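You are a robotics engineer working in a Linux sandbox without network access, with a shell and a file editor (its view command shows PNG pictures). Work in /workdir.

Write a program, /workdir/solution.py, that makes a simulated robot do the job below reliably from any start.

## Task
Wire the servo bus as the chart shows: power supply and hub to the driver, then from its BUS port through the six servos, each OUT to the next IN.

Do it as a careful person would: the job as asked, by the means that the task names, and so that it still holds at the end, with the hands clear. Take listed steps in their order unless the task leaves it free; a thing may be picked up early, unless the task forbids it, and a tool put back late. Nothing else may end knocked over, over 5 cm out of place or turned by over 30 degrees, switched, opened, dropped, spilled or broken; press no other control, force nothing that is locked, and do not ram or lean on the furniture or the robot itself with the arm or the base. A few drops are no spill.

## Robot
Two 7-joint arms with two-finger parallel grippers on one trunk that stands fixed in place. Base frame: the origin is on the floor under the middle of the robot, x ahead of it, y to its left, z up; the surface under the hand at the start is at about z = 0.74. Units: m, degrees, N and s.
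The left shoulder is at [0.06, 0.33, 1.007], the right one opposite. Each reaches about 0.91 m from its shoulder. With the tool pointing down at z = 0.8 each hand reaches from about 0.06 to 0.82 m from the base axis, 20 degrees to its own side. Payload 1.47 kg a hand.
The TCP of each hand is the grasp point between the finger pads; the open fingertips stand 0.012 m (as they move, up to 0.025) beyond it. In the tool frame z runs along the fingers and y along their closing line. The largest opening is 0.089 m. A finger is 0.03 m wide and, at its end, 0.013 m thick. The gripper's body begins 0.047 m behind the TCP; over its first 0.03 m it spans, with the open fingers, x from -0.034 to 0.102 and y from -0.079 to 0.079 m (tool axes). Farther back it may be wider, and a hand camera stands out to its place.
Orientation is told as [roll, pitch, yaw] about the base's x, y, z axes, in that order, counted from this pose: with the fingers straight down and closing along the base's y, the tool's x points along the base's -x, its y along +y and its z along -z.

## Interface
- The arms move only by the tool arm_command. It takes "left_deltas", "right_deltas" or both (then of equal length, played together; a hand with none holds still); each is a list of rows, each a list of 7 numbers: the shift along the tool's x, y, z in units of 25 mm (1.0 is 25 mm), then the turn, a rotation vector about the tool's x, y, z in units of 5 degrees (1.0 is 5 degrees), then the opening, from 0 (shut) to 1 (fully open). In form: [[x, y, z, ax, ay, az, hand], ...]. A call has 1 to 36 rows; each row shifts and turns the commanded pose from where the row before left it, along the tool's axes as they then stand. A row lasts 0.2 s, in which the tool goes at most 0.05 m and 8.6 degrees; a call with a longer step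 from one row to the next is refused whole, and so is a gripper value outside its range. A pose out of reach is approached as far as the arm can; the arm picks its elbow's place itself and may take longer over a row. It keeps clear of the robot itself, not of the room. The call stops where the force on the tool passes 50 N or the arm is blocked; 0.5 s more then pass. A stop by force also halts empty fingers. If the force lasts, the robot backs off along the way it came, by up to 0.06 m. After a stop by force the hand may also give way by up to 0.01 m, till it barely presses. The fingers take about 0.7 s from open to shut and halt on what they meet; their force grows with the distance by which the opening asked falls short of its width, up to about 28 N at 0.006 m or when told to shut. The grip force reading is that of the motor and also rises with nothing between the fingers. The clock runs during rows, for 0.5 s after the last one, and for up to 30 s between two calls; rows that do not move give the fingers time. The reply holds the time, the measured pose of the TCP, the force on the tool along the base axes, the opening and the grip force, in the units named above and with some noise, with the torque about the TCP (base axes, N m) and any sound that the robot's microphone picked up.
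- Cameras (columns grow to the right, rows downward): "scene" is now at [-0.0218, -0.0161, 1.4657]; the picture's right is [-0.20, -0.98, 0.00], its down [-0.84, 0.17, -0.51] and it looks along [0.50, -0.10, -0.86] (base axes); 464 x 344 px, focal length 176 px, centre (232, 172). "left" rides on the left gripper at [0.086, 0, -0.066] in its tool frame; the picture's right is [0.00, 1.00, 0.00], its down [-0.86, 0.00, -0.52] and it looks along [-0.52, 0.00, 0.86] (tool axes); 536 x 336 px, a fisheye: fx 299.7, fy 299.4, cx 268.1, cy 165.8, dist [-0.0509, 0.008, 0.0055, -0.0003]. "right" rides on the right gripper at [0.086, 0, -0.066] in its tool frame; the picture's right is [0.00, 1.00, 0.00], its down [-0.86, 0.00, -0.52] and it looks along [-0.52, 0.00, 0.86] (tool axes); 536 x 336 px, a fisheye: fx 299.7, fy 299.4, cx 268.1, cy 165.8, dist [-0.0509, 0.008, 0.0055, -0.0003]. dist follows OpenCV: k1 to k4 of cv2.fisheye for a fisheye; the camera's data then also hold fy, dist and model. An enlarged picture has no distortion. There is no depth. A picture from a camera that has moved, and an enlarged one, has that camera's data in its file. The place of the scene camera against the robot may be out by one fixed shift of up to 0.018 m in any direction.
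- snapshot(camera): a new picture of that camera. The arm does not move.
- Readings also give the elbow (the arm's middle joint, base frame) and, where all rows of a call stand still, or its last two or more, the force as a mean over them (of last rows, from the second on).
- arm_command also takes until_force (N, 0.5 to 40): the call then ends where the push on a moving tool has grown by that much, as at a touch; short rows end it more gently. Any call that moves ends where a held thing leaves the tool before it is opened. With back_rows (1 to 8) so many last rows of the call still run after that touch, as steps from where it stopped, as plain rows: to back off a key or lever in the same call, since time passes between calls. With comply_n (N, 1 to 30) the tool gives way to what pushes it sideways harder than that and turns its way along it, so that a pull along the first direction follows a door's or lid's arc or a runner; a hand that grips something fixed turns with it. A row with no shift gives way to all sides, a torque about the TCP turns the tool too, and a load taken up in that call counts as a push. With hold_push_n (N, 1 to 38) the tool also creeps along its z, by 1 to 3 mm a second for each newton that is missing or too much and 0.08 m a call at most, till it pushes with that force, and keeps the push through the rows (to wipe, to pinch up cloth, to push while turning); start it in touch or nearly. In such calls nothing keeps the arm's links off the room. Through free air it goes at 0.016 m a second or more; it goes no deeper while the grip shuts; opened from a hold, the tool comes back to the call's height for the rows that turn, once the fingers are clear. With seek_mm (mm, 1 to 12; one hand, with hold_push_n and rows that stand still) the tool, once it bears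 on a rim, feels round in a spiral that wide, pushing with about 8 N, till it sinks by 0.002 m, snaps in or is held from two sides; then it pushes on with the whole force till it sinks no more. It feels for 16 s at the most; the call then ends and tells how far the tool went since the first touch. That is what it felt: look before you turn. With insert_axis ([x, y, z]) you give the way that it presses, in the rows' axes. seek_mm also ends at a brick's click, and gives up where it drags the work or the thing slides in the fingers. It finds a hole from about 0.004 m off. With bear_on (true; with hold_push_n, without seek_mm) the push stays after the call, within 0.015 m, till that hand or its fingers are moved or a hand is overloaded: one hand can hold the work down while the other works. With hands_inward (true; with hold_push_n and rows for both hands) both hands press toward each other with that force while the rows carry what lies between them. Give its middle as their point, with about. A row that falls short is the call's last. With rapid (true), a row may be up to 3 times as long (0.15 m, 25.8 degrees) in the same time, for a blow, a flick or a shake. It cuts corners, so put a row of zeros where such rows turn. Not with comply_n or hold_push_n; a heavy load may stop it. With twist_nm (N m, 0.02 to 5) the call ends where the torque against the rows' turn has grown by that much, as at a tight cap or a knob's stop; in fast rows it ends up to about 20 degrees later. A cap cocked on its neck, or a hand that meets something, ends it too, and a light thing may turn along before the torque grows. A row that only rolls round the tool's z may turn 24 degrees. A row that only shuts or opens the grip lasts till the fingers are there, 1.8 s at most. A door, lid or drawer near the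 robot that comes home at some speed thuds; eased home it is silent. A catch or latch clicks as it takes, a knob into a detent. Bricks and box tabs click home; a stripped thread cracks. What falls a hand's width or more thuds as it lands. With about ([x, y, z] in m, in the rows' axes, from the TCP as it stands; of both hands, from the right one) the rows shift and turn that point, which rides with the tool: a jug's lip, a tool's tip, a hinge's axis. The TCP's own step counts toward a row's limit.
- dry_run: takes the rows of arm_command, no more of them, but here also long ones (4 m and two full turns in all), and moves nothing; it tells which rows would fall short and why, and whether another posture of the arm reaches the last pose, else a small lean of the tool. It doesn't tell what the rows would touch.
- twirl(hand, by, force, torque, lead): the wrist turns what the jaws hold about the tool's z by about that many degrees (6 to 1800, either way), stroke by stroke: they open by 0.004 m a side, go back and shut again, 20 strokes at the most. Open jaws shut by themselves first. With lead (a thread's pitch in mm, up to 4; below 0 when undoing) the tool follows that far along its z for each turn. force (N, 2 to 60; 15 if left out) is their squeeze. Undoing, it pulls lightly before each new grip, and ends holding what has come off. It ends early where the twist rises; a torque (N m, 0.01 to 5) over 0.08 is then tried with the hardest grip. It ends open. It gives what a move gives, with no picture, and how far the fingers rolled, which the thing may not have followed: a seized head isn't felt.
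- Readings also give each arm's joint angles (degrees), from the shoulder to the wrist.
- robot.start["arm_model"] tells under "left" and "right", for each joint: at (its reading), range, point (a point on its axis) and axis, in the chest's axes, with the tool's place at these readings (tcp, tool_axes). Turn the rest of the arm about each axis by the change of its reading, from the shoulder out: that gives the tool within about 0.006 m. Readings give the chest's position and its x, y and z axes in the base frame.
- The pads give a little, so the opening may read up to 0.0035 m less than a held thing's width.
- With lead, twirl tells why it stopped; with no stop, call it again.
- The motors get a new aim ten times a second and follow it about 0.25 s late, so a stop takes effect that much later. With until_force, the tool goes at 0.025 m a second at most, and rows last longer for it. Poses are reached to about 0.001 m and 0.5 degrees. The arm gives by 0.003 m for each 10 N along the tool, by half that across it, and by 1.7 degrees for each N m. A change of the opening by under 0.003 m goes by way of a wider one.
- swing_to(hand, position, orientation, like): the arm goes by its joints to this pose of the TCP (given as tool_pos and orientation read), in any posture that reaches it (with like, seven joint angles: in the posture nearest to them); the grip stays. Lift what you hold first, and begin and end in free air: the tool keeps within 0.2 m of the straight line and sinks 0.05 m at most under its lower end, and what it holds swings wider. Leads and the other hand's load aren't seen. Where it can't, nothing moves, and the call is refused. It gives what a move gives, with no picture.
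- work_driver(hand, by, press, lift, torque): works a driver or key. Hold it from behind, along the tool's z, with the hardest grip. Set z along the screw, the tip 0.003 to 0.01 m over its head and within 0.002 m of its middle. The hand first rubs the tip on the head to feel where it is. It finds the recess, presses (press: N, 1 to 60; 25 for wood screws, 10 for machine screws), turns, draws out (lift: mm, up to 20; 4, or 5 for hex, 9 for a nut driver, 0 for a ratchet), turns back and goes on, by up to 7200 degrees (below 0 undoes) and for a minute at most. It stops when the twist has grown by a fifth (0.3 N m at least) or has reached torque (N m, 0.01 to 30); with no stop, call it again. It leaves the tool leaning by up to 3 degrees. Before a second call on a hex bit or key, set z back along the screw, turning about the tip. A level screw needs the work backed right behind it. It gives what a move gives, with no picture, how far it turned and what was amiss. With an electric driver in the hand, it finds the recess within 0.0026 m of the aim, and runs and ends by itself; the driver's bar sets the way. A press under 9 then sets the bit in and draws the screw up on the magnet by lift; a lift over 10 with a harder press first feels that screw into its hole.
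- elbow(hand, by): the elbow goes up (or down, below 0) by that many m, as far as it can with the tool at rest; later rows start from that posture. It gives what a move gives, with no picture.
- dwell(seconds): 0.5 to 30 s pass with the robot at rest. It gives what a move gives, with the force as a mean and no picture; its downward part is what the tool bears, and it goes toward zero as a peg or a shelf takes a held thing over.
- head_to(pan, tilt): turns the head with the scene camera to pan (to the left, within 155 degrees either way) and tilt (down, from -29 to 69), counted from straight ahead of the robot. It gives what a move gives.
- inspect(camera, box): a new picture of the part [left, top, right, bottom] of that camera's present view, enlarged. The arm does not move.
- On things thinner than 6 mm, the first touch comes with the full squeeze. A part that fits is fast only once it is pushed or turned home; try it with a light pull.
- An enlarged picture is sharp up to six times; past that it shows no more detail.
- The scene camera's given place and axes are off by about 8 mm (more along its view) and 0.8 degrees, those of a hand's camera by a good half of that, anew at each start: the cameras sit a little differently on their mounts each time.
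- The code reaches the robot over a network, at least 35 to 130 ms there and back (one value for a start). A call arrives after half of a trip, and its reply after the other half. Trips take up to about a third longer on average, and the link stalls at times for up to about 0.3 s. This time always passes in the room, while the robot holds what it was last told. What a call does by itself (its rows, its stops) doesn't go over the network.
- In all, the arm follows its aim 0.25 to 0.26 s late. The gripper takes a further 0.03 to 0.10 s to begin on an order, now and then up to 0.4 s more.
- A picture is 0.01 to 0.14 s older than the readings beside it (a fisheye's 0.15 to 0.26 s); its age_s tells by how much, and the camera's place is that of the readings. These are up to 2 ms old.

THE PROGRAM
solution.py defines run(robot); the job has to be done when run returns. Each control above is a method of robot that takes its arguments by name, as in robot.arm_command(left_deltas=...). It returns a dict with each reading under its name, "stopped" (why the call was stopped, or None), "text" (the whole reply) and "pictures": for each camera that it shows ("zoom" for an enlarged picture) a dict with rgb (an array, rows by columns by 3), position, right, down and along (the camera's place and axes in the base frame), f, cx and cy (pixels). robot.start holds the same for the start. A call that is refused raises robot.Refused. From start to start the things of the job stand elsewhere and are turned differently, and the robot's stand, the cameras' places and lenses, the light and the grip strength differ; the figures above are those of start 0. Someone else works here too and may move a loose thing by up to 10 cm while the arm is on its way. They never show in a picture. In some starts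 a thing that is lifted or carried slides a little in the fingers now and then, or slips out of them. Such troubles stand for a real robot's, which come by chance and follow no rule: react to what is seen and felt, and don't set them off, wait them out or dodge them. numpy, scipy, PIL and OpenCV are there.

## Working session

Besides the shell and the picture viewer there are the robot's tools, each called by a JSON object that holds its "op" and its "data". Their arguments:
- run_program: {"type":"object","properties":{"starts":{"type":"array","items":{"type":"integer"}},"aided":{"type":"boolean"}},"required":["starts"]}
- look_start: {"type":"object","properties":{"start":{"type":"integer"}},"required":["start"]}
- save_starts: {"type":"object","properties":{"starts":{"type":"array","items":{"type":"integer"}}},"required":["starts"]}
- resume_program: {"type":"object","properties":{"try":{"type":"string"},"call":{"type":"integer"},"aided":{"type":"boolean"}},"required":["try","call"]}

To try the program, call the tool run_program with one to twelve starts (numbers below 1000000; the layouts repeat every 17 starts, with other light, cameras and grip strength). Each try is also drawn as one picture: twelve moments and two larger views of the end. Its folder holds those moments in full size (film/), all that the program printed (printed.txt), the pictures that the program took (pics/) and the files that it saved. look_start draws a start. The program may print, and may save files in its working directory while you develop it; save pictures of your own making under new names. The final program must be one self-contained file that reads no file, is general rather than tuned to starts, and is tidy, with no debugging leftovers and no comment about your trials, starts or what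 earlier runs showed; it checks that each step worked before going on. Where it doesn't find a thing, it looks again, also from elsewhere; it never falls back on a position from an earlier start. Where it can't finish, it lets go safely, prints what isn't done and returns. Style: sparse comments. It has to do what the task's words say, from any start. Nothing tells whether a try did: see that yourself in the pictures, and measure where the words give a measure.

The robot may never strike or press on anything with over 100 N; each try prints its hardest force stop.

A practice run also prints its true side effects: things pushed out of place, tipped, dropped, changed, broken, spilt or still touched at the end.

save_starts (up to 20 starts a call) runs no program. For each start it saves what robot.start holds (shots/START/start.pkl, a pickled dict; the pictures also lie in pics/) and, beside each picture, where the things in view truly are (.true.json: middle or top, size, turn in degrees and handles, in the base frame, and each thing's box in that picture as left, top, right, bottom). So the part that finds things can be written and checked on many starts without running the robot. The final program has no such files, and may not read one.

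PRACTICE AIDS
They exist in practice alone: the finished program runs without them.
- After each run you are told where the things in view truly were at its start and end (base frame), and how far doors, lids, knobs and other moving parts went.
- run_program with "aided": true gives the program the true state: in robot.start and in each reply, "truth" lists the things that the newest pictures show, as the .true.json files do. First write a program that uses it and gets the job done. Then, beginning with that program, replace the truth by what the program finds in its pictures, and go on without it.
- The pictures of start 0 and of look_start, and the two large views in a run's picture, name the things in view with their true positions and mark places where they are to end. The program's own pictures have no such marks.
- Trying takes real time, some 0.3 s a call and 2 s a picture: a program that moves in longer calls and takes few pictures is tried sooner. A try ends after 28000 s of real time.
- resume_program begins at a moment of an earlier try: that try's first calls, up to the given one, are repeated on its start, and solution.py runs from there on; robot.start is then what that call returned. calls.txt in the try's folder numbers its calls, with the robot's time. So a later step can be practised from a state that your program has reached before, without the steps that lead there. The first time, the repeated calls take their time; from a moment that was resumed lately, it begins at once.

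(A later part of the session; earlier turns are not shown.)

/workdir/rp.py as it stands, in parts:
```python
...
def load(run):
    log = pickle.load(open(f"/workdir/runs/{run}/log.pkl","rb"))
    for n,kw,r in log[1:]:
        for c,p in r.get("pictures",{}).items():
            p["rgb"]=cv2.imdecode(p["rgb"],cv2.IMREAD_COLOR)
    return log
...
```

```bash
cd /workdir && cat src/a_base.py; sed -n 90,102p runs/031_start155/calls.txt | cut -c1-400
```

```text
"""Wires the servo bus: finds the rail, calibrates both hand cameras on its ports, then plugs the leads in one by one."""
import functools
import itertools

import cv2
import numpy as np
from scipy.ndimage import map_coordinates
from scipy.optimize import least_squares
from scipy.spatial.transform import Rotation

HANDS = ("left", "right")
SIDE = {"left": 1.0, "right": -1.0}
DOWN = np.diag([-1.0, 1.0, -1.0])
UP = np.array([0.0, 0.0, 1.0])
AHEAD = np.array([1.0, 0.0, 0.0])
FULL_OPEN = 0.089
FINGER_REACH = 0.025
TABLE_GUESS = 0.74
PORT_HEIGHT = 0.0342
FULL_STRETCH = 0.628
# Two postures with the last joint wound either way: for turning the hand outward, and inward.
POSTURES = {1: [30, 0, -15, 115, 0, 70, -150], -1: [-70, -50, 60, 120, 45, 80, 140]}

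# Name, kind and offset along the rail from the driver's USB port.
PORTS = {"supply OUT": ("power", 0.185), "hub USB": ("usb", 0.105), "driver DC": ("power", 0.040),
         "driver USB": ("usb", 0.0), "driver BUS": ("servo", -0.040)}
for _k in range(6):
    PORTS[f"servo {_k + 1} IN"] = ("servo", -0.106 - 0.088 * _k)
    PORTS[f"servo {_k + 1} OUT"] = ("servo", -0.134 - 0.088 * _k)
LINKS = [("supply OUT", "driver DC"), ("hub USB", "driver USB"), ("driver BUS", "servo 1 IN")]
LINKS += [(f"servo {k} OUT", f"servo {k + 1} IN") for k in range(1, 6)]
RIMS = {"power": (0.0072, 0.0072), "usb": (0.0140, 0.0063), "servo": (0.0115, 0.0062)}
# Front (from the devices' faces) and height of the devices, their name plates and the chart.
RAIL_PROFILE = [(0.0, 0.061), (0.025, 0.101), (0.075, 0.27)]

# Plug bodies: width, height, edge radius. Noses: length, width, height, edge radius.
BODIES = {"power": (0.013, 0.013, 0.002), "usb": (0.016, 0.012, 0.001), "servo": (0.013, 0.012, 0.001)}
NOSES = {"power": (0.010, 0.0055, 0.0055, 0.00275), "usb": (0.009, 0.012, 0.0045, 0.0003), "servo": (0.007, 0.0098, 0.0042, 0.0003)}
BODY_LENGTH = 0.022
TAIL = 0.019
CABLES = {"power": 0.280, "usb": 0.286, "servo": 0.212}


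class Trouble(Exception):
    pass


def turn(rotvec):
    return Rotation.from_rotvec(rotvec).as_matrix()


def euler(roll, pitch, yaw):
    return Rotation.from_euler("xyz", [roll, pitch, yaw], degrees=True).as_matrix()


def tool_axes(roll=0.0, pitch=0.0, yaw=0.0):
    return euler(roll, pitch, yaw) @ DOWN


def rotvec_of(R):
    return Rotation.from_matrix(R).as_rotvec()


def angle_of(R):
    return float(np.degrees(np.linalg.norm(rotvec_of(R))))


def unit(v):
    return v / (np.linalg.norm(v, axis=-1, keepdims=True) + 1e-12)


def wrap(deg):
    return (deg + 180.0) % 360.0 - 180.0


class Picture:
    """A picture with its camera; `mount` corrects the camera's seat in the tool frame."""

    def __init__(self, data, tool=None, mount=None):
        self.data, self.tool, self.rgb = data, tool, data.get("rgb")
        self.f = data["f"]
        self.position = np.array(data["position"], float)
        self.axes = np.array([data["right"], data["down"], data["along"]], float).T
        if mount is not None:
            self.position = self.position + tool @ mount[:3]
            self.axes = turn(tool @ mount[3:]) @ self.axes

    def remounted(self, mount):
        return Picture(self.data, self.tool, mount)

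    def project(self, points):
        d = self.data
        x, y, z = np.moveaxis((np.asarray(points) - self.position) @ self.axes, -1, 0)
        if d.get("model") != "fisheye":
            z = np.maximum(z, 1e-4)
            return np.stack([d["cx"] + self.f * x / z, d["cy"] + self.f * y / z], -1)
        r = np.hypot(x, y) + 1e-12
        t = np.arctan2(r, z)
        t = t * np.polyval([*d["dist"][::-1], 1.0], np.minimum(t, 1.3) ** 2) / r
        return np.stack([d["cx"] + self.f * t * x, d["cy"] + d["fy"] * t * y], -1)

    def rays(self, pixels):
        d, pixels = self.data, np.asarray(pixels, float)
        x, y = (pixels[..., 0] - d["cx"]) / self.f, (pixels[..., 1] - d["cy"]) / d.get("fy", self.f)
        if d.get("model") == "fisheye":
            t = r = np.hypot(x, y) + 1e-12
            for _ in range(5):
                t = r / np.polyval([*d["dist"][::-1], 1.0], t ** 2)
            x, y = x * np.tan(t) / r, y * np.tan(t) / r
        return unit(np.stack([x, y, np.ones_like(x)], -1) @ self.axes.T)

    def at_height(self, pixels, z):
        rays = self.rays(pixels)
        return self.position + rays * ((z - self.position[2]) / np.minimum(rays[..., 2:], -1e-3))

    def inside(self, pixels, margin=0):
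        rows, cols = self.rgb.shape[:2]
        u, v = pixels[..., 0], pixels[..., 1]
        return (u >= margin) & (u <= cols - 1 - margin) & (v >= margin) & (v <= rows - 1 - margin)

    def sample(self, points, image=None):
        uv = self.project(points).astype(np.float32)
        image = self.rgb if image is None else image
        return cv2.remap(image, uv[..., 0], uv[..., 1], cv2.INTER_LINEAR, borderMode=cv2.BORDER_REPLICATE), self.inside(uv)


class Rig:
    """The arms and cameras; keeps track of the commanded poses and of what was heard."""

    def __init__(self, robot):
        self.robot, self.state, self.sounds = robot, robot.start, []
        self.aim = {h: self.pose(h) for h in HANDS}
        self.width = {h: min(self.state[h + "_opening"], FULL_OPEN) for h in HANDS}
        self.mount = {h: np.zeros(6) for h in HANDS}
        self.lens, self.shoulder = {}, {}
        for h in HANDS:
            data = {k: v for k, v in robot.start["pictures"][h].items() if k != "rgb"}
            view, (p, R) = Picture(data), self.pose(h)
            self.lens[h] = (data, R.T @ (view.position - p), R.T @ view.axes)
            self.shoulder[h] = np.add(robot.start["chest position"], robot.start["arm_model"][h]["point"][0])

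    def pose(self, hand):
        return np.array(self.state[hand + "_tool_pos"]), tool_axes(*self.state[hand + "_orientation"])

    def force(self, hand):
        return np.array(self.state.get(hand + "_mean force", self.state[hand + "_ft_force"]))

    def opening(self, hand):
        return self.state[hand + "_opening"]

    def call(self, name, **arguments):
        reply = getattr(self.robot, name)(**arguments)
        self.sounds += [line for line in reply["text"].split("\n") if line.startswith("heard")]
        for line in reply["text"].split("\n"):  #dbg
            if line.startswith("heard"): note(line)  #dbg
        if "left_tool_pos" in reply:
            self.state = reply
        return reply

    def heard(self, sound, since=0):
        return any(sound in line for line in self.sounds[since:])

    def stretch(self, hand, p, R):
        """How far the wrist would be from the shoulder."""
        x, y, z = (p - 0.247 * R[:, 2] - self.shoulder[hand]) @ R
        return float(np.hypot(np.hypot(x, y) - 0.076, z))

    def rows(self, hand, stops, step, spin_step=8.0):
        rows, (p, R) = [], self.aim[hand]
        grip = float(np.clip(self.width[hand] / FULL_OPEN, 0, 1))
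        for goal, axes in stops:
            spin = rotvec_of(R.T @ axes)
            n = int(max(1, np.ceil(np.linalg.norm(goal - p) / step - 1e-6), np.ceil(np.degrees(np.linalg.norm(spin)) / spin_step)))
            for _ in range(n):
                rows.append([float(x) for x in (*(R.T @ (goal - p) / n / 0.025), *(np.degrees(spin) / n / 5), grip)])
                R = R @ turn(spin / n)
            p, R = goal, axes
        return rows

    def reaches(self, hand, stops):
        plans = (self.rows(hand, stops, step, 200 * step) for step in (0.05, 0.1, 0.2, 2.0))
        try:
            reply = self.call("dry_run", **{hand + "_deltas": next(rows for rows in plans if len(rows) <= 36)})
        except self.robot.Refused:
            return False
        if "fall short" in reply["text"]: note("dry", reply["text"][:150])  #dbg
        return "fall short" not in reply["text"]

    def follow(self, paths, step=0.04, settle=2, **options):
        """Moves hands through lists of poses. Returns whether they got there."""
        paths = {h: [(np.array(p, float), R) for p, R in stops] for h, stops in paths.items()}
        plans = {h: self.rows(h, stops, step) for h, stops in paths.items()}
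        count = max(map(len, plans.values())) + settle
        for rows in plans.values():
            rows += [[0.0] * 6 + [rows[-1][6]]] * (count - len(rows))
        for k in range(0, count, 36):
            if self.call("arm_command", **{h + "_deltas": r[k:k + 36] for h, r in plans.items()}, **options)["stopped"]:
                break
        arrived = not self.state["stopped"]
        for h, stops in paths.items():
            (p, R), (goal, axes) = self.pose(h), stops[-1]
            note(h, "at", p, self.state[h + "_orientation"], "off", np.round((p - goal) * 1000, 1), "F", self.force(h), "open", self.opening(h), self.state["stopped"] or "")  #dbg
            if self.state["stopped"] or np.linalg.norm(p - goal) > 0.008 or angle_of(R.T @ axes) > 3:
                self.aim[h], arrived = (p, R), False
            elif np.linalg.norm(self.force(h)) > 2.5:
                self.aim[h] = (goal, axes)
            else:
                self.aim[h] = (goal + 0.3 * (p - goal), axes @ turn(0.3 * rotvec_of(axes.T @ R)))
        return arrived

    def move(self, hand, p, R=None, **options):
        return self.follow({hand: [(p, self.aim[hand][1] if R is None else R)]}, **options)

    def shift(self, hand, by, **options):
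        return self.move(hand, self.aim[hand][0] + by, **options)

    def grip(self, hand, width):
        self.width[hand] = width
        self.call("arm_command", **{hand + "_deltas": [[0.0] * 6 + [float(width / FULL_OPEN)]] * 2})
        note(hand, "grip", width * 1000, "->", self.opening(hand) * 1000, self.state[hand + "_grasp_force"], "F", self.force(hand))  #dbg

    def camera(self, hand, pose=None):
        p, R = pose or self.pose(hand)
        data, seat, axes = self.lens[hand]
        right, down, along = (R @ axes).T
        return Picture(dict(data, position=p + R @ seat, right=right, down=down, along=along), R, self.mount[hand])

    def picture(self, data, camera):
        return Picture(data, self.pose(camera)[1], self.mount[camera]) if camera in HANDS else Picture(data)

    def snapshot(self, camera):
        return self.picture(self.call("snapshot", camera=camera)["pictures"][camera], camera)

    def zoom(self, hand, point, half):
        """An enlarged picture of `half` pixels round a point."""
        rows, cols = self.robot.start["pictures"][hand]["rgb"].shape[:2]
        u, v = self.camera(hand).project(point)
        u, v = int(np.clip(u, half, cols - half)), int(np.clip(v, half, rows - half))
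        reply = self.call("inspect", camera=hand, box=[u - half, v - half, u + half, v + half])
        return self.picture(reply["pictures"]["zoom"], hand)

    def fingers(self, hand):
        """Corners of the boxes that the fingers fill now."""
        p, R = self.pose(hand)
        return [p + np.array(list(itertools.product(*box))) @ R.T for box in finger_boxes(self.opening(hand), 0.0015)]


def finger_boxes(width, margin=0.0):
    h, tip = width / 2, FINGER_REACH - 0.013 * (width / FULL_OPEN) ** 3
    right = [((-0.015, 0.015), (h, h + 0.007), (tip - 0.04, tip)),
             ((-0.010, 0.010), (h, h + 0.014), (tip - 0.045, tip - 0.007)),
             ((-0.014, 0.014), (h, h + 0.022), (tip - 0.072, tip - 0.038)),
             ((-0.010, 0.010), (h, h + 0.033), (tip - 0.068, tip - 0.052))]
    boxes = np.array(right + [(x, (-y[1], -y[0]), z) for x, y, z in right])
    return boxes + [-margin, margin]


@functools.lru_cache(None)
def hand_points(width):
    """Points all over the gripper, in the tool frame."""
    body = [((-0.008, 0.008), (-0.085, 0.085), (-0.085, -0.043)), ((-0.028, 0.028), (-0.053, 0.053), (-0.16, -0.047)),
            ((-0.058, -0.02), (-0.02, 0.02), (-0.12, -0.08)), ((0.03, 0.11), (-0.016, 0.016), (-0.12, -0.062))]
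    return np.vstack([list(itertools.product(*(np.linspace(a, b, 2 + int((b - a) / 0.01)) for a, b in box)))
                      for box in [*finger_boxes(width), *body]])
90 169.9 s arm_command
91 171.1 s arm_command
92 172.4 s arm_command
93 180.2 s arm_command
94 180.9 s arm_command
95 182.5 s arm_command
96 183.5 s arm_command
97 187.6 s arm_command
98 191.2 s arm_command
99 197.5 s swing_to
100 197.6 s dry_run
101 199.9 s arm_command
102 200.0 s snapshot
```

```bash
cd /workdir && ls runs/031_start155 | head -20; grep -n -i "force" runs/031_start155/*.txt | grep -v "changed by as much" | head; cat lg.sh; cat src/dev.py; python3 - <<'E'
import pickle
L=pickle.load(open('runs/031_start155/log.pkl','rb'))
print(type(L), len(L))
for i,e in enumerate(L):
    s=str(e)
    if '50 N' in s or 'passed' in s or 'blocked' in s: print(i, s[:1500])
E
```

```text
calls.txt
d0052_board.jpg
d0055_fit.jpg
d0061_fit.jpg
d0068_board.jpg
d0071_fit.jpg
d0077_fit.jpg
d0084_board.jpg
d0087_fit.jpg
d0102_board.jpg
d0105_fit.jpg
d0113_fit.jpg
d0121_board.jpg
d0124_fit.jpg
d0131_fit.jpg
d0139_board.jpg
d0142_fit.jpg
d0153_board.jpg
d0156_fit.jpg
d0164_fit.jpg
#!/bin/bash
# lg.sh run from to : compact log
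sed -E 's/\/p[0-9]+ [0-9]+s//; s/ open 0\.0*/ o/; s/ +$//' runs/$1/printed.txt | awk -v a=${2:-0} -v b=${3:-99999} '{n=substr($1,2)+0; if ($1 !~ /^#/ || (n>=a && n<=b)) print}' | cut -c1-${4:-170}


import pickle as _pickle, time as _time, traceback as _tb
_T0 = [_time.time()]
_ROB = [None]
_CAP = 1500
class _Cap(BaseException): pass
def note(*a):
    def f(x):
        if isinstance(x, (float, np.floating)): return f"{x:.4g}"
        if isinstance(x, (np.ndarray, list, tuple)): return "[" + " ".join(f(y) for y in x) + "]"
        return str(x)
    r = _ROB[0]
    print(f"#{r.n if r else 0}/p{r.np if r else 0} {_time.time() - _T0[0]:.0f}s", *[f(x) for x in a], flush=True)
def draw_board(B,plugs,scale=1):
    im=np.ascontiguousarray(B.rgb[...,::-1]).copy(); im[~B.seen]//=3
    im=cv2.resize(im,None,fx=scale,fy=scale,interpolation=cv2.INTER_CUBIC)
    P=lambda xy:((B.cells(xy)[...,::-1]+0.5)*scale*16).astype(np.int32)
    for p in plugs:
        pts=np.array([[.011,.0065,0],[.02,0,0],[.011,-.0065,0],[-.011,-.0065,0],[-.011,.0065,0]])
        cv2.polylines(im,[P(B.flatten(p.p+pts@p.R.T))],True,(0,255,0) if p.mate else (255,0,255),1,cv2.LINE_AA,4)
        if p.path is not None and (p.side>0 or not p.mate): [cv2.circle(im,tuple(int(c) for c in q),10,(255,255,0),-1,cv2.LINE_AA,4) for q in P(p.path)[::2]]
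    im=im[::-1,::-1].copy()
    for p in plugs:
        u,v=np.array(im.shape[1::-1])-P(B.flatten(p.p))//16
        cv2.putText(im,f"{p.score*100:.0f}",(int(u)+8,int(v)),0,0.35,(0,0,0),1,cv2.LINE_AA)
    return im
def draw_fit(pic,plug,im=None,col=(0,255,0)):
    im=np.ascontiguousarray(pic.rgb[...,::-1]).copy() if im is None else im
    pts,n,_=plug.outline(pic); uv=pic.project(plug.p+pts@plug.R.T)
    for (u,v),k in zip(uv,n): cv2.circle(im,(int(u*16),int(v*16)),20,col,-1,cv2.LINE_AA,4)
    return im
def _save(tag, im):
    r = _ROB[0]; cv2.imwrite(f"d{r.n if r else 0:04d}_{tag}.jpg", im, [cv2.IMWRITE_JPEG_QUALITY, 90])
def debug_board(view):
    im = draw_board(view.board, list(view.fixed.values()) + view.loose)
    im[(abs(view.wired - 0.008) < 0.0005)[::-1, ::-1]] = (0, 200, 255)
    _save("board", im)
_FITS = []
def debug_fit(picture, plug, name=""):
    _FITS.append((_ROB[0].n if _ROB[0] else 0, picture.position, picture.axes, plug.kind, plug.p, plug.R, plug.score, name))
    _save(name.replace(" ", "") + ("seat" if name else "fit"), draw_fit(picture, plug)[::-1, ::-1])
class _Recorder:
    def __init__(self, robot):
        self._r, self.start, self.Refused, self.log, self.n, self.np = robot, robot.start, robot.Refused, [], 0, 0
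        self.log.append(("start", {}, robot.start))
    def __getattr__(self, name):
        def call(**kw):
            try:
                r = getattr(self._r, name)(**kw)
            except self.Refused as e:
                self.log.append((name, kw, {"refused": str(e)})); note("REFUSED", name, str(e)); raise
            self.n += 1
            if self.n > _CAP: raise _Cap()
            s = dict(r); s["pictures"] = {}
            for c, p in r["pictures"].items():
                self.np += 1
                s["pictures"][c] = dict(p, rgb=cv2.imencode(".png", p["rgb"])[1])
            self.log.append((name, kw, s))
            return r
        return call
_run = run
def run(robot):
    rec = _Recorder(robot); _ROB[0] = rec; _T0[0] = _time.time()
    try:
        _run(rec)
    except BaseException:
        print("CRASH"); print(_tb.format_exc())
    finally:
        _pickle.dump(rec.log, open("log.pkl", "wb"))
        _pickle.dump(_FITS, open("fits.pkl", "wb"))
        print(" " * 3000)
<class 'list'> 551
96 ('arm_command', {'left_deltas': [[0.0, 0.0, 0.0, 0.0, 0.0, 0.0, 0.1898876404494382], [0.0, 0.0, 0.0, 0.0, 0.0, 0.0, 0.1898876404494382]]}, {'stopped': 'stopped in row 2 (left hand): the force on the tool passed its limit at 50 N (the readings are from after the stop); the commanded pose is now the measured one', 'text': "time: 183.5\nleft_tool_pos: [0.4494, -0.0249, 0.7723]\nleft_orientation: [-0.2, 3.2, 0.0]\nleft_ft_force: [-0.7, 0.9, 0.2]\nleft_mean force: [0.29, 0.3, 2.35]\nleft_ft_torque: [0.03, -0.01, 0.01]\nleft_opening: 0.0171\nleft_grasp_force: 0.1\nleft_joint angles: [65.9, 70.0, -58.7, 66.4, -121.6, -75.0, 10.3]\nleft_elbow: [0.2207, 0.0904, 1.0848]\nright_tool_pos: [0.3587, -0.4007, 1.1004]\nright_orientation: [-0.1, -0.3, -10.0]\nright_ft_force: [0.0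, -0.4, 0.1]\nright_mean force: [0.25, 0.42, -0.19]\nright_ft_torque: [-0.01, 0.0, 0.03]\nright_opening: 0.0889\nright_grasp_force: 0.0\nright_joint angles: [59.4, -54.0, -40.5, 122.1, -32.7, 101.9, -144.9]\nright_elbow: [-0.0217, -0.5319, 1.213]\nleft joints allow a turn about the tool's z of: [210.0, -170.0]\nchest position: [0.0, -0.0003, 1.0071]\nchest axes: [[1.0, 0.0, 0.0], [0.0, 1.0, 0.0], [0.0, 0.0, 1.0]]\nhead pan, tilt: [-12.5, 61.1]\nstops so far: 1, the hardest at 50 N\nstopped in row 2 (left hand): the force on the tool passed its limit at 50 N (the readings are from after the stop); the commanded pose is now the measured one", 'time': 183.5, 'left_tool_pos': [0.4494, -0.0249, 0.7723], 'left_orientation':
97 ('arm_command', {'left_deltas': [[0.01099683648365325, -0.0006865861073022514, -0.19669163222381608, 0.0, 0.0, 0.0, 0.1898876404494382], [0.01099683648365325, -0.0006865861073022514, -0.19669163222381608, 0.0, 0.0, 0.0, 0.1898876404494382], [0.01099683648365325, -0.0006865861073022514, -0.19669163222381608, 0.0, 0.0, 0.0, 0.1898876404494382], [0.01099683648365325, -0.0006865861073022514, -0.19669163222381608, 0.0, 0.0, 0.0, 0.1898876404494382], [0.01099683648365325, -0.0006865861073022514, -0.19669163222381608, 0.0, 0.0, 0.0, 0.1898876404494382], [0.01099683648365325, -0.0006865861073022514, -0.19669163222381608, 0.0, 0.0, 0.0, 0.1898876404494382], [0.01099683648365325, -0.0006865861073022514, -0.19669163222381608, 0.0, 0.0, 0.0, 0.1898876404494382], [0.01099683648365325, -0.0006865861073022514, -0.19669163222381608, 0.0, 0.0, 0.0, 0.1898876404494382], [0.01099683648365325, -0.0006865861073022514, -0.19669163222381608, 0.0, 0.0, 0.0, 0.1898876404494382], [0.01099683648365325, -0.0006865861073022514, -0.19669163222381608, 0.0, 0.0, 0.0, 0.1898876404494382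], [0.01099683648365325, -0.0006865861073022514, -0.19669163222381608, 0.0, 0.0, 0.0, 0.1898876404494382], [0.01099683648365325, -0.0006865861073022514, -0.19669163222381608, 0.0, 0.0, 0.0, 0.1898876404494382], [0.01099683648365325, -0.0006865861073022514, -0.19669163222381608, 0.0, 0.0, 0.0, 0.1898876404494382], [0.01099683648365325, -0.0006865861073022514, -0.19669163222381608, 0.0, 0.0, 0.0, 0.1898876404494382], [0.01099683
98 ('arm_command', {'left_deltas': [[0.3167010878051363, 1.304295034113792, -0.7551567622818679, -0.007364509791304802, -0.048837298551655695, 0.15389188792946168, 1.0], [0.33097201425799794, 1.3004314691949916, -0.7556999208391166, -0.007364509791304802, -0.048837298551655695, 0.15389188792946168, 1.0], [0.3451873220702682, 1.296376991133821, -0.7563063269546713, -0.007364509791304802, -0.048837298551655695, 0.15389188792946168, 1.0], [0.3593441834285256, 1.2921324064768307, -0.7569758599977736, -0.007364509791304802, -0.048837298551655695, 0.15389188792946168, 1.0], [0.3734397821459468, 1.2876985595879704, -0.7577083867799942, -0.007364509791304802, -0.048837298551655695, 0.15389188792946168, 1.0], [0.3874713142225225, 1.2830763324806245, -0.758503761581726, -0.007364509791304802, -0.048837298551655695, 0.15389188792946168, 1.0], [0.40143598840285055, 1.2782666446421531, -0.759361826181173, -0.007364509791304802, -0.048837298551655695, 0.15389188792946168, 1.0], [0.4153310267313921, 1.2732704528509802, -0.7602824098858232, -0.007364509791304802, -0.048837298551655695, 0.15389188792946168, 1.0], [0.42915366510508346, 1.2680887509862675, -0.761265329566406, -0.007364509791304802, -0.048837298551655695, 0.15389188792946168, 1.0], [0.44290115382319156, 1.2627225698302025, -0.7623103896933204, -0.007364509791304802, -0.048837298551655695, 0.15389188792946168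, 1.0], [0.4565707581343051, 1.2571729768629472, -0.7634173823755315, -0.007364509791304802, -0.048837298551655695, 0.15389188
99 ('swing_to', {'hand': 'left', 'position': [0.36, 0.4, 1.1], 'orientation': [0, 0, 10.0], 'like': [30, 0, -15, 115, 0, 70, -150]}, {'stopped': None, 'text': 'time: 197.5\nleft_tool_pos: [0.3602, 0.4002, 1.1003]\nleft_orientation: [-0.1, 0.1, 10.0]\nleft_ft_force: [0.3, 0.0, -0.5]\nleft_ft_torque: [-0.01, -0.02, 0.01]\nleft_opening: 0.0884\nleft_grasp_force: 0.1\nleft_joint angles: [39.2, -42.4, -33.3, 123.3, -21.7, 93.8, -158.2]\nleft_elbow: [-0.0502, 0.4585, 1.2506]\nright_tool_pos: [0.3586, -0.4007, 1.1005]\nright_orientation: [-0.1, -0.3, -10.0]\nright_ft_force: [-0.6, 0.6, -1.1]\nright_ft_torque: [0.0, 0.02, 0.02]\nright_opening: 0.0889\nright_grasp_force: 0.1\nright_joint angles: [59.4, -54.0, -40.5, 122.1, -32.7, 101.9, -144.9]\nright_elbow: [-0.0217, -0.5319, 1.213]\nchest position: [0.0, -0.0003, 1.0071]\nchest axes: [[1.0, 0.0, 0.0], [0.0, 1.0, 0.0], [0.0, 0.0, 1.0]]\nhead pan, tilt: [-12.5, 61.1]\nstops so far: 1, the hardest at 50 N', 'time': 197.5, 'left_tool_pos': [0.3602, 0.4002, 1.1003], 'left_orientation': [-0.1, 0.1, 10.0], 'left_ft_force': [0.3, 0.0, -0.5], 'left_ft_torque': [-0.01, -0.02, 0.01], 'left_opening': 0.0884, 'left_grasp_force': 0.1, 'left_joint angles': [39.2, -42.4, -33.3, 123.3, -21.7, 93.8, -158.2], 'left_elbow': [-0.0502, 0.4585, 1.2506], 'right_tool_pos': [0.3586, -0.4007, 1.1005], 'right_orientation': [-0.1, -0.3, -10.0], 'right_ft_force': [-0.6, 0.6, -1.1], 'right_ft_torque': [0.0, 0.02, 0.02], 'right_opening': 0.0889, 'right_grasp_force': 
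101 ('arm_command', {'left_deltas': [[0.1489174562208678, -1.3440277453597833, 0.6216144944899797, -0.05013253430054011, 0.5289411660215537, 0.3306477752683581, 1.0], [0.08135266344762326, -1.3500696354044517, 0.6210356612410419, -0.05013253430054011, 0.5289411660215537, 0.3306477752683581, 1.0], [0.013741052934092028, -1.354151410249125, 0.6173141100030013, -0.05013253430054011, 0.5289411660215537, 0.3306477752683581, 1.0], [-0.053715783489719955, -1.3562608996104104, 0.6104609370109398, -0.05013253430054011, 0.5289411660215537, 0.3306477752683581, 1.0], [-0.12081671547064099, -1.3563918138020028, 0.6004965757920927, -0.05013253430054011, 0.5289411660215537, 0.3306477752683581, 1.0], [-0.1873616738257246, -1.354543762488111, 0.5874507362409243, -0.05013253430054011, 0.5289411660215537, 0.3306477752683581, 1.0], [0.0, 0.0, 0.0, 0.0, 0.0, 0.0, 1.0], [0.0, 0.0, 0.0, 0.0, 0.0, 0.0, 1.0], [0.0, 0.0, 0.0, 0.0, 0.0, 0.0, 1.0]]}, {'stopped': None, 'text': "time: 199.9\nleft_tool_pos: [0.3761, 0.1974, 1.0069]\nleft_orientation: [0.1, 16.0, 0.1]\nleft_ft_force: [0.5, 0.4, 1.3]\nleft_mean force: [0.11, -0.44, -0.39]\nleft_ft_torque: [-0.01, 0.02, 0.0]\nleft_opening: 0.0884\nleft_grasp_force: 0.0\nleft_joint angles: [54.1, -15.7, -31.2, 122.5, -1.5, 85.6, -154.8]\nleft_elbow: [0.0616, 0.3756, 1.2981]\nright_tool_pos: [0.3587, -0.4007, 1.1005]\nright_orientation: [-0.1, -0.3, -10.0]\nright_ft_force: [0.4, 0.4, 0.6]\nright_mean force: [-0.11, -0.02, 0.12]\nright_ft_torque: [0.0, -0.06, -0.01]
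104 ('arm_command', {'left_deltas': [[-0.44771283861299704, 0.528111574918875, 1.259109514233507, -0.010145599270467735, -0.6399545462393986, 0.0805040575737633, 0.29213483146067415], [-0.37300666797976895, 0.529869807748943, 1.282501229135578, -0.010145599270467735, -0.6399545462393986, 0.0805040575737633, 0.29213483146067415], [-0.29710083442535357, 0.5310799995847524, 1.3016875656164033, -0.010145599270467735, -0.6399545462393986, 0.0805040575737633, 0.29213483146067415], [-0.220235818357763, 0.531738316367538, 1.3166077386505222, -0.010145599270467735, -0.6399545462393986, 0.0805040575737633, 0.29213483146067415], [-0.1426551390107665, 0.5318426724566963, 1.327214479021186, -0.010145599270467735, -0.6399545462393986, 0.0805040575737633, 0.29213483146067415], [0.0, 0.0, 0.0, 0.0, 0.0, 0.0, 0.29213483146067415], [0.0, 0.0, 0.0, 0.0, 0.0, 0.0, 0.29213483146067415], [0.0, 0.0, 0.0, 0.0, 0.0, 0.0, 0.29213483146067415]]}, {'stopped': None, 'text': "time: 213.3\nleft_tool_pos: [0.3869, 0.2667, 0.8374]\nleft_orientation: [0.1, -0.1, -1.9]\nleft_ft_force: [0.0, 0.4, 0.1]\nleft_mean force: [0.34, 0.2, -0.26]\nleft_ft_torque: [0.0, 0.0, 0.01]\nleft_opening: 0.0255\nleft_grasp_force: 0.1\nleft_joint angles: [46.1, -16.4, -36.6, 154.6, -15.5, 39.6, -159.2]\nleft_elbow: [0.0541, 0.3821, 1.3004]\nright_tool_pos: [0.3587, -0.4007, 1.1005]\nright_orientation: [-0.1, -0.3, -10.0]\nright_ft_force: [0.2, 0.1, -0.2]\nright_mean force: [-0.12, 0.14, 0.29]\nright_ft_torque: [0.0, 0.02, 0.01]\nright
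106 ('arm_command', {'left_deltas': [[-0.04774788976817116, 0.03879811069488862, 0.2816453897141846, 0.006047831473609056, 0.005951892409691364, 0.16923565268388557, 0.25842696629213485], [0.0, 0.0, 0.0, 0.0, 0.0, 0.0, 0.25842696629213485]]}, {'stopped': None, 'text': "time: 215.5\nleft_tool_pos: [0.3871, 0.2667, 0.8303]\nleft_orientation: [0.1, -0.1, -2.7]\nleft_ft_force: [0.0, -0.2, -0.3]\nleft_ft_torque: [-0.02, 0.03, -0.02]\nleft_opening: 0.0228\nleft_grasp_force: 0.0\nleft_joint angles: [46.6, -15.0, -37.2, 155.0, -15.0, 38.0, -160.5]\nleft_elbow: [0.0588, 0.3784, 1.3034]\nright_tool_pos: [0.3587, -0.4007, 1.1004]\nright_orientation: [-0.1, -0.3, -10.0]\nright_ft_force: [0.0, 0.0, 0.1]\nright_ft_torque: [-0.01, -0.02, 0.0]\nright_opening: 0.0889\nright_grasp_force: 0.1\nright_joint angles: [59.3, -54.0, -40.5, 122.1, -32.7, 101.9, -144.9]\nright_elbow: [-0.0222, -0.529, 1.213]\nleft joints allow a turn about the tool's z of: [50.0, -350.0]\nchest position: [0.0, -0.0003, 1.0071]\nchest axes: [[1.0, 0.0, 0.0], [0.0, 1.0, 0.0], [0.0, 0.0, 1.0]]\nhead pan, tilt: [-12.5, 61.1]\nstops so far: 1, the hardest at 50 N", 'time': 215.5, 'left_tool_pos': [0.3871, 0.2667, 0.8303], 'left_orientation': [0.1, -0.1, -2.7], 'left_ft_force': [0.0, -0.2, -0.3], 'left_ft_torque': [-0.02, 0.03, -0.02], 'left_opening': 0.0228, 'left_grasp_force': 0.0, 'left_joint angles': [46.6, -15.0, -37.2, 155.0, -15.0, 38.0, -160.5], 'left_elbow': [0.0588, 0.3784, 1.3034], 'right_tool_pos': [0.3587, -0.4007, 
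107 ('arm_command', {'left_deltas': [[0.0009173833594746188, -0.0016001266359916783, 0.19723873565597116, 0.0006006078133688326, 0.00059939147135339, 0.0006974360609795095, 0.25842696629213485], [0.0009069693589312165, -0.0015898442921984893, 0.19723886696681778, 0.0006006078133688326, 0.00059939147135339, 0.0006974360609795095, 0.25842696629213485], [0.0008965559773792123, -0.0015795613077451475, 0.1972389971940134, 0.0006006078133688326, 0.00059939147135339, 0.0006974360609795095, 0.25842696629213485], [0.0008861432149142778, -0.0015692776827261274, 0.19723912633755675, 0.0006006078133688326, 0.00059939147135339, 0.0006974360609795095, 0.25842696629213485], [0.0008757310716320792, -0.0015589934172359089, 0.19723925439744677, 0.0006006078133688326, 0.00059939147135339, 0.0006974360609795095, 0.25842696629213485], [0.0008653195476282768, -0.0015487085113689764, 0.19723938137368216, 0.0006006078133688326, 0.00059939147135339, 0.0006974360609795095, 0.25842696629213485], [0.0008549086429985259, -0.0015384229652198227, 0.19723950726626183, 0.0006006078133688326, 0.00059939147135339, 0.0006974360609795095, 0.25842696629213485], [0.0008444983578384747, -0.0015281367788829439, 0.19723963207518452, 0.0006006078133688326, 0.00059939147135339, 0.0006974360609795095, 0.25842696629213485], [0.0008340886922437672, -0.0015178499524528442, 0.19723975580044922, 0.0006006078133688326, 0.00059939147135339, 0.0006974360609795095, 0.25842696629213485], [0.0008236796463100407, -0.001507562486024032,
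< truncated lines 105-408 >
..., 1.102]\nright_orientation: [0.1, 0.0, -10.1]\nright_ft_force: [-0.4, -0.1, -0.2]\nright_mean force: [0.09, 0.28, 0.18]\nright_ft_torque: [-0.01, -0.03, -0.02]\nright_opening: 0.0886\nright_grasp_force: 0.0\nright_joint angles: [58.1, -52.9, -40.0, 121.9, -31.5, 101.4, -145.7]\nright_elbow: [-0.0215, -0.5251, 1.2164]\nleft joints allow a turn about the tool's z of: [20.0, -360.0]\nchest position: [0.0, -0.0003, 1.0071]\nchest axes: [[1.0, 0.0, 0.0], [0.0, 1.0, 0.0], [0.0, 0.0
531 ('arm_command', {'left_deltas': [[-0.011035612590196585, -1.2015199685146034, -0.005348337107088432, -0.0029973781984048453, -0.0015052329389188559, -0.0029973781984048453, 1.0], [-0.010722053198030644, -1.2015213742130466, -0.0056611905811289245, -0.0029973781984048453, -0.0015052329389188559, -0.0029973781984048453, 1.0], [-0.01040853455762459, -1.201522616060201, -0.005974085586771992, -0.0029973781984048453, -0.0015052329389188559, -0.0029973781984048453, 1.0], [-0.0100950567172894, -1.2015236940558758, -0.006287022075802754, -0.0029973781984048453, -0.0015052329389188559, -0.0029973781984048453, 1.0], [0.0, 0.0, 0.0, 0.0, 0.0, 0.0, 1.0], [0.0, 0.0, 0.0, 0.0, 0.0, 0.0, 1.0], [0.0, 0.0, 0.0, 0.0, 0.0, 0.0, 1.0], [0.0, 0.0, 0.0, 0.0, 0.0, 0.0, 1.0]]}, {'stopped': None, 'text': "time: 1277.1\nleft_tool_pos: [0.4841, -0.0373, 0.8443]\nleft_orientation: [-0.2, 0.1, -0.2]\nleft_ft_force: [0.0, 0.2, -0.2]\nleft_mean force: [0.31, -0.32, 0.08]\nleft_ft_torque: [-0.01, -0.01, -0.01]\nleft_opening: 0.0888\nleft_grasp_force: 0.0\nleft_joint angles: [42.4, 25.1, -1.7, 104.6, 1.1, 50.3, -140.1]\nleft_elbow: [0.1904, 0.2158, 1.252]\nright_tool_pos: [0.3582, -0.3985, 1.102]\nright_orientation: [0.1, 0.0, -10.1]\nright_ft_force: [-0.1, 0.3, -0.5]\nright_mean force: [-0.22, -0.1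, 0.04]\nright_ft_torque: [-0.02, -0.03, -0.01]\nright_opening: 0.0886\nright_grasp_force: 0.1\nright_joint angles: [58.1, -52.9, -40.0, 121.9, -31.5, 101.4, -145.7]\nright_elbow: [-0.0215, -0.5251, 1.2164]\nleft j
533 ('arm_command', {'left_deltas': [[0.3822753199472829, 1.3395979261629765, -0.7851710864045034, -0.0008795239135059145, -0.0005424638248061367, -0.15476840646877593, 1.0], [0.3641106993487629, 1.344698643499448, -0.7850857378255396, -0.0008795239135059145, -0.0005424638248061367, -0.15476840646877593, 1.0], [0.34587885092442266, 1.3495535634830402, -0.784999145681064, -0.0008795239135059145, -0.0005424638248061367, -0.15476840646877593, 1.0], [0.3275831005255451, 1.3541618004799179, -0.7849113257672036, -0.0008795239135059145, -0.0005424638248061367, -0.15476840646877593, 1.0], [0.3092267856604027, 1.3585225138561212, -0.7848222941040547, -0.0008795239135059145, -0.0005424638248061367, -0.15476840646877593, 1.0], [0.2908132548854295, 1.3626349081309157, -0.7847320669327613, -0.0008795239135059145, -0.0005424638248061367, -0.15476840646877593, 1.0], [0.27234586719437776, 1.3664982331219033, -0.7846406607125515, -0.0008795239135059145, -0.0005424638248061367, -0.15476840646877593, 1.0], [0.2538279914055713, 1.37011178408187, -0.7845480921177356, -0.0008795239135059145, -0.0005424638248061367, -0.15476840646877593, 1.0], [0.23526300554736537, 1.3734749018273467, -0.7844543780346638, -0.0008795239135059145, -0.0005424638248061367, -0.15476840646877593, 1.0], [0.21665429624192803, 1.3765869728588565, -0.784359535558646, -0.0008795239135059145, -0.0005424638248061367, -0.15476840646877593, 1.0], [0.1980052580874523, 1.3794474294728294, -0.7842635819908341, -0.0008795239135059145, -0
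535 ('arm_command', {'right_deltas': [[-0.2956030898271771, 1.1744061425809145, 1.021009693440274, 0.0005455521757756612, 0.0006513172204994293, -0.20059946694871383, 1.0], [-0.3161738915292774, 1.1690998506137624, 1.020936520140342, 0.0005455521757756612, 0.0006513172204994293, -0.20059946694871383, 1.0], [-0.3366486520625614, 1.163434282248468, 1.0208624415167857, 0.0005455521757756612, 0.0006513172204994293, -0.20059946694871383, 1.0], [-0.35702109706138796, 1.1574111736639436, 1.0207874802705486, 0.0005455521757756612, 0.0006513172204994293, -0.20059946694871383, 1.0], [-0.3772849835140883, 1.151032370605125, 1.0207116593730472, 0.0005455521757756612, 0.0006513172204994293, -0.20059946694871383, 1.0], [-0.3974341016760986, 1.1442998278173528, 1.0206350020591342, 0.0005455521757756612, 0.0006513172204994293, -0.20059946694871383, 1.0], [-0.417462276972899, 1.1372156084473517, 1.0205575318199762, 0.0005455521757756612, 0.0006513172204994293, -0.20059946694871383, 1.0], [-0.43736337189217356, 1.1297818834109932, 1.0204792723958562, 0.0005455521757756612, 0.0006513172204994293, -0.20059946694871383, 1.0], [-0.45713128786461404, 1.1220009307280316, 1.0204002477688983, 0.0005455521757756612, 0.0006513172204994293, -0.20059946694871383, 1.0], [-0.4767599671327892, 1.113875134824018, 1.0203204821557172, 0.0005455521757756612, 0.0006513172204994293, -0.20059946694871383, 1.0], [0.0, 0.0, 0.0, 0.0, 0.0, 0.0, 1.0], [0.0, 0.0, 0.0, 0.0, 0.0, 0.0, 1.0], [0.0, 0.0, 0.0, 0.0, 0.0, 0.0, 1.0]
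538 ('arm_command', {'right_deltas': [[0.007867155322963384, -1.15908280679744, -0.004211014377169583, 0.0019999994923042236, 0.0019999994923042236, 1.7453292519942845e-06, 1.0], [0.007867695971310219, -1.1590835251825269, -0.004007343127515448, 0.0019999994923042236, 0.0019999994923042236, 1.7453292519942845e-06, 1.0], [0.00786820107220157, -1.1590842080203445, -0.0038036716643227624, 0.0019999994923042236, 0.0019999994923042236, 1.7453292519942845e-06, 1.0], [0.0, 0.0, 0.0, 0.0, 0.0, 0.0, 1.0], [0.0, 0.0, 0.0, 0.0, 0.0, 0.0, 1.0], [0.0, 0.0, 0.0, 0.0, 0.0, 0.0, 1.0], [0.0, 0.0, 0.0, 0.0, 0.0, 0.0, 1.0]]}, {'stopped': None, 'text': "time: 1290.4\nleft_tool_pos: [0.3637, 0.3977, 1.0994]\nleft_orientation: [-0.1, -0.3, 9.7]\nleft_ft_force: [0.3, 0.4, 0.0]\nleft_mean force: [-0.05, -0.02, -0.02]\nleft_ft_torque: [-0.02, -0.02, -0.01]\nleft_opening: 0.0888\nleft_grasp_force: 0.1\nleft_joint angles: [23.5, -36.6, -24.4, 124.1, -14.2, 89.7, -166.8]\nleft_elbow: [-0.0548, 0.4026, 1.2716]\nright_tool_pos: [0.485, -0.2115, 0.844]\nright_orientation: [0.1, -0.1, 0.0]\nright_ft_force: [-0.8, 0.6, 0.6]\nright_mean force: [0.13, -0.24, -0.11]\nright_ft_torque: [0.02, -0.02, 0.02]\nright_opening: 0.0886\nright_grasp_force: 0.0\nright_joint angles: [123.1, -18.2, -106.3, 132.1, -24.8, 45.3, -146.1]\nright_elbow: [0.1604, -0.3927, 1.2825]\nright joints allow a turn about the tool's z of: [330.0, -50.0]\nchest position: [0.0, -0.0003, 1.0071]\nchest axes: [[1.0, 0.0, 0.0], [0.0, 1.0, 0.0], [0.0,
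541 ('arm_command', {'right_deltas': [[0.004799847010840911, -1.1772792557330118, -0.007018936741205457, 0.0019999994923042236, 0.0019999994923042236, 1.7453292519942845e-06, 1.0], [0.004800874732017499, -1.1772804634953031, -0.006812624873828127, 0.0019999994923042236, 0.0019999994923042236, 1.7453292519942845e-06, 1.0], [0.004801866444774618, -1.1772816352495095, -0.006606312622570048, 0.0019999994923042236, 0.0019999994923042236, 1.7453292519942845e-06, 1.0], [0.0, 0.0, 0.0, 0.0, 0.0, 0.0, 1.0], [0.0, 0.0, 0.0, 0.0, 0.0, 0.0, 1.0], [0.0, 0.0, 0.0, 0.0, 0.0, 0.0, 1.0], [0.0, 0.0, 0.0, 0.0, 0.0, 0.0, 1.0]]}, {'stopped': None, 'text': "time: 1294.6\nleft_tool_pos: [0.3636, 0.3978, 1.0994]\nleft_orientation: [-0.1, -0.3, 9.7]\nleft_ft_force: [-0.4, -0.6, 0.5]\nleft_mean force: [0.05, 0.14, 0.16]\nleft_ft_torque: [0.0, 0.03, -0.02]\nleft_opening: 0.0888\nleft_grasp_force: 0.1\nleft_joint angles: [23.4, -36.6, -24.4, 124.1, -14.2, 89.7, -166.8]\nleft_elbow: [-0.0548, 0.4026, 1.2716]\nright_tool_pos: [0.4843, -0.3016, 0.8438]\nright_orientation: [0.1, -0.1, 0.0]\nright_ft_force: [-0.1, 0.1, 0.3]\nright_mean force: [-0.01, 0.0, 0.1]\nright_ft_torque: [0.02, -0.01, -0.01]\nright_opening: 0.0886\nright_grasp_force: 0.0\nright_joint angles: [103.5, -16.3, -99.2, 135.5, -23.2, 44.1, -158.9]\nright_elbow: [0.1304, -0.4053, 1.2854]\nright joints allow a turn about the tool's z of: [350.0, -40.0]\nchest position: [0.0, -0.0003, 1.0071]\nchest axes: [[1.0, 0.0, 0.0], [0.0, 1.0, 0.0], [0.0, 0.
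544 ('arm_command', {'right_deltas': [[0.0017473372781734232, -1.1633619202377088, -0.007810051572277035, 0.0019999994923042236, 0.0019999994923042236, 1.7453292519942845e-06, 1.0], [0.001748505453085499, -1.163363265869101, -0.007606701476602471, 0.0019999994923042236, 0.0019999994923042236, 1.7453292519942845e-06, 1.0], [0.0017496381364793705, -1.1633645760093525, -0.007403350948380452, 0.0019999994923042236, 0.0019999994923042236, 1.7453292519942845e-06, 1.0], [0.0, 0.0, 0.0, 0.0, 0.0, 0.0, 1.0], [0.0, 0.0, 0.0, 0.0, 0.0, 0.0, 1.0], [0.0, 0.0, 0.0, 0.0, 0.0, 0.0, 1.0], [0.0, 0.0, 0.0, 0.0, 0.0, 0.0, 1.0]]}, {'stopped': None, 'text': "time: 1298.9\nleft_tool_pos: [0.3637, 0.3976, 1.0994]\nleft_orientation: [-0.1, -0.3, 9.7]\nleft_ft_force: [0.9, 0.1, -0.1]\nleft_mean force: [0.13, 0.09, -0.11]\nleft_ft_torque: [0.04, -0.01, 0.04]\nleft_opening: 0.0888\nleft_grasp_force: 0.1\nleft_joint angles: [23.5, -36.6, -24.4, 124.1, -14.2, 89.7, -166.8]\nleft_elbow: [-0.0548, 0.4026, 1.2716]\nright_tool_pos: [0.4844, -0.3905, 0.847]\nright_orientation: [0.1, -0.1, 0.0]\nright_ft_force: [-0.3, 0.6, -0.6]\nright_mean force: [-0.25, -0.09, 0.2]\nright_ft_torque: [-0.06, -0.03, 0.01]\nright_opening: 0.0886\nright_grasp_force: 0.0\nright_joint angles: [89.4, -26.3, -95.5, 133.5, -35.3, 49.5, -162.1]\nright_elbow: [0.1119, -0.4617, 1.2688]\nright joints allow a turn about the tool's z of: [360.0, -30.0]\nchest position: [0.0, -0.0003, 1.0071]\nchest axes: [[1.0, 0.0, 0.0], [0.0, 1.0, 0.0], [0.0,
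547 ('arm_command', {'right_deltas': [[0.0030505331306006685, -1.4596529066817345, 0.007634132801436684, 0.002999999238456335, 0.002999999238456335, 2.617993877991427e-06, 1.0], [0.0030481509172884586, -1.4596508586416308, 0.008017066993759703, 0.002999999238456335, 0.002999999238456335, 2.617993877991427e-06, 1.0], [0.0, 0.0, 0.0, 0.0, 0.0, 0.0, 1.0], [0.0, 0.0, 0.0, 0.0, 0.0, 0.0, 1.0], [0.0, 0.0, 0.0, 0.0, 0.0, 0.0, 1.0], [0.0, 0.0, 0.0, 0.0, 0.0, 0.0, 1.0]]}, {'stopped': None, 'text': "time: 1303.1\nleft_tool_pos: [0.3633, 0.3967, 1.0991]\nleft_orientation: [-0.1, -0.3, 9.7]\nleft_ft_force: [-0.6, -0.4, -0.2]\nleft_mean force: [-0.01, -0.07, 0.01]\nleft_ft_torque: [-0.02, 0.03, -0.02]\nleft_opening: 0.0888\nleft_grasp_force: 0.0\nleft_joint angles: [23.5, -36.6, -24.3, 124.2, -14.1, 89.7, -166.7]\nleft_elbow: [-0.0583, 0.4038, 1.2727]\nright_tool_pos: [0.4842, -0.4621, 0.8461]\nright_orientation: [0.1, -0.1, 0.0]\nright_ft_force: [-0.4, 0.2, 0.0]\nright_mean force: [-0.23, -0.24, -0.09]\nright_ft_torque: [-0.02, 0.0, 0.01]\nright_opening: 0.0886\nright_grasp_force: 0.0\nright_joint angles: [84.3, -33.7, -97.6, 129.5, -42.6, 54.0, -166.4]\nright_elbow: [0.0963, -0.5048, 1.2472]\nright joints allow a turn about the tool's z of: [360.0, -20.0]\nchest position: [0.0, -0.0003, 1.0071]\nchest axes: [[1.0, 0.0, 0.0], [0.0, 1.0, 0.0], [0.0, 0.0, 1.0]]\nhead pan, tilt: [-12.5, 61.1]\nstops so far: 1, the hardest at 50 N", 'time': 1303.1, 'left_tool_pos': [0.3633, 0.3967, 1.0991], 'lef
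549 ('arm_command', {'right_deltas': [[0.6188178641526051, 0.3076945247702474, -1.2714132524191228, 0.0008135448196484489, 0.0006826451581132002, 0.25000064306371017, 1.0], [0.6254576890552282, 0.2940307434768756, -1.2713975495835608, 0.0008135448196484489, 0.0006826451581132002, 0.25000064306371017, 1.0], [0.6317978583030875, 0.2802253675943603, -1.2713804849828358, 0.0008135448196484489, 0.0006826451581132002, 0.25000064306371017, 1.0], [0.6378353542490279, 0.266284967886293, -1.271362066738963, 0.0008135448196484489, 0.0006826451581132002, 0.25000064306371017, 1.0], [0.6435673033053336, 0.25221617938178387, -1.271342303618231, 0.0008135448196484489, 0.0006826451581132002, 0.25000064306371017, 1.0], [0.6489909773114325, 0.23802569821747335, -1.2713212050270344, 0.0008135448196484489, 0.0006826451581132002, 0.25000064306371017, 1.0], [0.6541037948323825, 0.22372027845046036, -1.271298781007392, 0.0008135448196484489, 0.0006826451581132002, 0.25000064306371017, 1.0], [0.658903322387523, 0.20930672884366217, -1.27127504223217, 0.0008135448196484489, 0.0006826451581132002, 0.25000064306371017, 1.0], [0.0, 0.0, 0.0, 0.0, 0.0, 0.0, 1.0], [0.0, 0.0, 0.0, 0.0, 0.0, 0.0, 1.0]]}, {'stopped': None, 'text': "time: 1306.8\nleft_tool_pos: [0.3632, 0.3971, 1.099]\nleft_orientation: [-0.1, -0.3, 9.7]\nleft_ft_force: [-1.1, 0.3, -0.5]\nleft_mean force: [0.08, 0.25, 0.09]\nleft_ft_torque: [0.01, -0.01, 0.01]\nleft_opening: 0.0888\nleft_grasp_force: 0.1\nleft_joint angles: [23.4, -36.7, -24.3, 12
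550 ('arm_command', {'left_deltas': [[0.030849214476184935, 0.039491870731893176, -0.00848988293781429, -0.012047069058846087, 0.017968524816437816, -0.01803135652621239, 1.0], [0.0, 0.0, 0.0, 0.0, 0.0, 0.0, 1.0], [0.0, 0.0, 0.0, 0.0, 0.0, 0.0, 1.0]]}, {'stopped': None, 'text': "time: 1308.0\nleft_tool_pos: [0.3619, 0.3989, 1.0995]\nleft_orientation: [0.0, 0.1, 10.1]\nleft_ft_force: [0.0, -0.2, 0.1]\nleft_mean force: [-0.24, 0.19, 0.11]\nleft_ft_torque: [0.03, 0.03, 0.01]\nleft_opening: 0.0888\nleft_grasp_force: 0.0\nleft_joint angles: [23.3, -36.6, -24.4, 124.0, -14.2, 90.2, -166.6]\nleft_elbow: [-0.0583, 0.4038, 1.2727]\nright_tool_pos: [0.3606, -0.3986, 1.101]\nright_orientation: [-0.2, -0.3, -9.7]\nright_ft_force: [0.2, 0.3, -0.5]\nright_mean force: [-0.15, -0.03, -0.18]\nright_ft_torque: [-0.02, -0.02, -0.02]\nright_opening: 0.0886\nright_grasp_force: 0.0\nright_joint angles: [49.1, -47.2, -37.3, 122.8, -26.9, 96.9, -152.1]\nright_elbow: [-0.0374, -0.4936, 1.2368]\nleft joints allow a turn about the tool's z of: [80.0, -360.0]\nchest position: [0.0, -0.0003, 1.0071]\nchest axes: [[1.0, 0.0, 0.0], [0.0, 1.0, 0.0], [0.0, 0.0, 1.0]]\nhead pan, tilt: [-12.5, 61.1]\nstops so far: 1, the hardest at 50 N", 'time': 1308.0, 'left_tool_pos': [0.3619, 0.3989, 1.0995], 'left_orientation': [0.0, 0.1, 10.1], 'left_ft_force': [0.0, -0.2, 0.1], 'left_mean force': [-0.24, 0.19, 0.11], 'left_ft_torque': [0.03, 0.03, 0.01], 'left_opening': 0.0888, 'left_grasp_force': 0.0, 'left_joint angles': 
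```

```bash
cd /workdir && cat mont.py; python3 - <<'E'
import cv2, numpy as np
ims=[cv2.imread(f'runs/031_start155/d{n}_board.jpg') for n in ('0084','0102')]
h=max(i.shape[0] for i in ims)
ims=[cv2.resize(i,None,fx=1.5,fy=1.5) for i in ims]
cv2.imwrite('tmp/m.jpg', np.hstack(ims))
E
./lg.sh 031_start155 80 86 260; ./lg.sh 031_start155 100 104 260
```

```text
import sys, cv2, numpy as np
def mont(files, out, cols=2, scale=1.0, rot=False):
    ims=[cv2.imread(f) if isinstance(f,str) else f for f in files]
    if rot: ims=[i[::-1,::-1].copy() for i in ims]
    ims=[cv2.resize(i,None,fx=scale,fy=scale,interpolation=cv2.INTER_CUBIC) for i in ims]
    h=max(i.shape[0] for i in ims); w=max(i.shape[1] for i in ims)
    rows=(len(ims)+cols-1)//cols
    M=np.zeros((rows*h,cols*w,3),np.uint8)
    for k,i in enumerate(ims):
        M[k//cols*h:k//cols*h+i.shape[0],k%cols*w:k%cols*w+i.shape[1]]=i
    cv2.imwrite(out,M)
if __name__=='__main__':
    mont(sys.argv[5:],sys.argv[1],int(sys.argv[2]),float(sys.argv[3]),int(sys.argv[4]))
#80 left grip 19.9 -> 19.7 0 F [-0.05 0.06 -0.1]
#81 left at [0.3359 0.1441 0.8487] [0.1 -3.5 0.2] off [-0.4 -0.1 -1.9] F [-0.12 0.18 0.08] o197
#83 left at [0.373 0.1978 1.006] [-0.1 16 0.1] off [-0.1 0.2 -1.5] F [0.15 0.14 1.02] o888
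#84 pair [394.4 312.4] 0 [391.4 263.4] -2 cost 14.74 len 280 margin 15.26
#84 pair [341.4 142.4] -2 [345.4 91.39] -12 cost 5.461 len 288 margin 24.54
#84 pair [492.4 131.4] 8 [486.4 179.4] 8 cost -5.722 len 212 margin 35.72
#84 pair [421.4 2.392] -8 [416.4 -45.61] -8 cost -5.331 len 212 margin 35.33
#84 === plug [492.4 131.4 746.6] 8 -> [451.4 -24.61 746.6] trapped False tries 0
#86 left at [0.4828 0.1275 0.8424] [0.1 -0.1 7.9] off [-2.6 -2.9 1.8] F [0.34 -0.3 -0.41] o254

#101 left at [0.3761 0.1974 1.007] [0.1 16 0.1] off [3 -0.2 -0.5] F [0.11 -0.44 -0.39] o884
#102 pair [391.4 263.4] -2 [394.4 312.4] 0 cost 7.365 len 276 margin 22.63
#102 pair [346.4 92.39] -8 [341.4 142.4] -2 cost -2.035 len 284 margin 32.03
#102 pair [430.4 91.39] 40 [453.4 -27.61] -12 cost 2.27 len 208 margin 27.73
#102 pair [421.4 2.392] -8 [416.4 -46.61] -8 cost -5.489 len 212 margin 29.96
#102 === plug [391.4 263.4 747.1] -2 -> driver DC trapped False tries 0
#104 left at [0.3869 0.2667 0.8374] [0.1 -0.1 -1.9] off [2.5 3.1 -3.2] F [0.34 0.2 -0.26] o255
```

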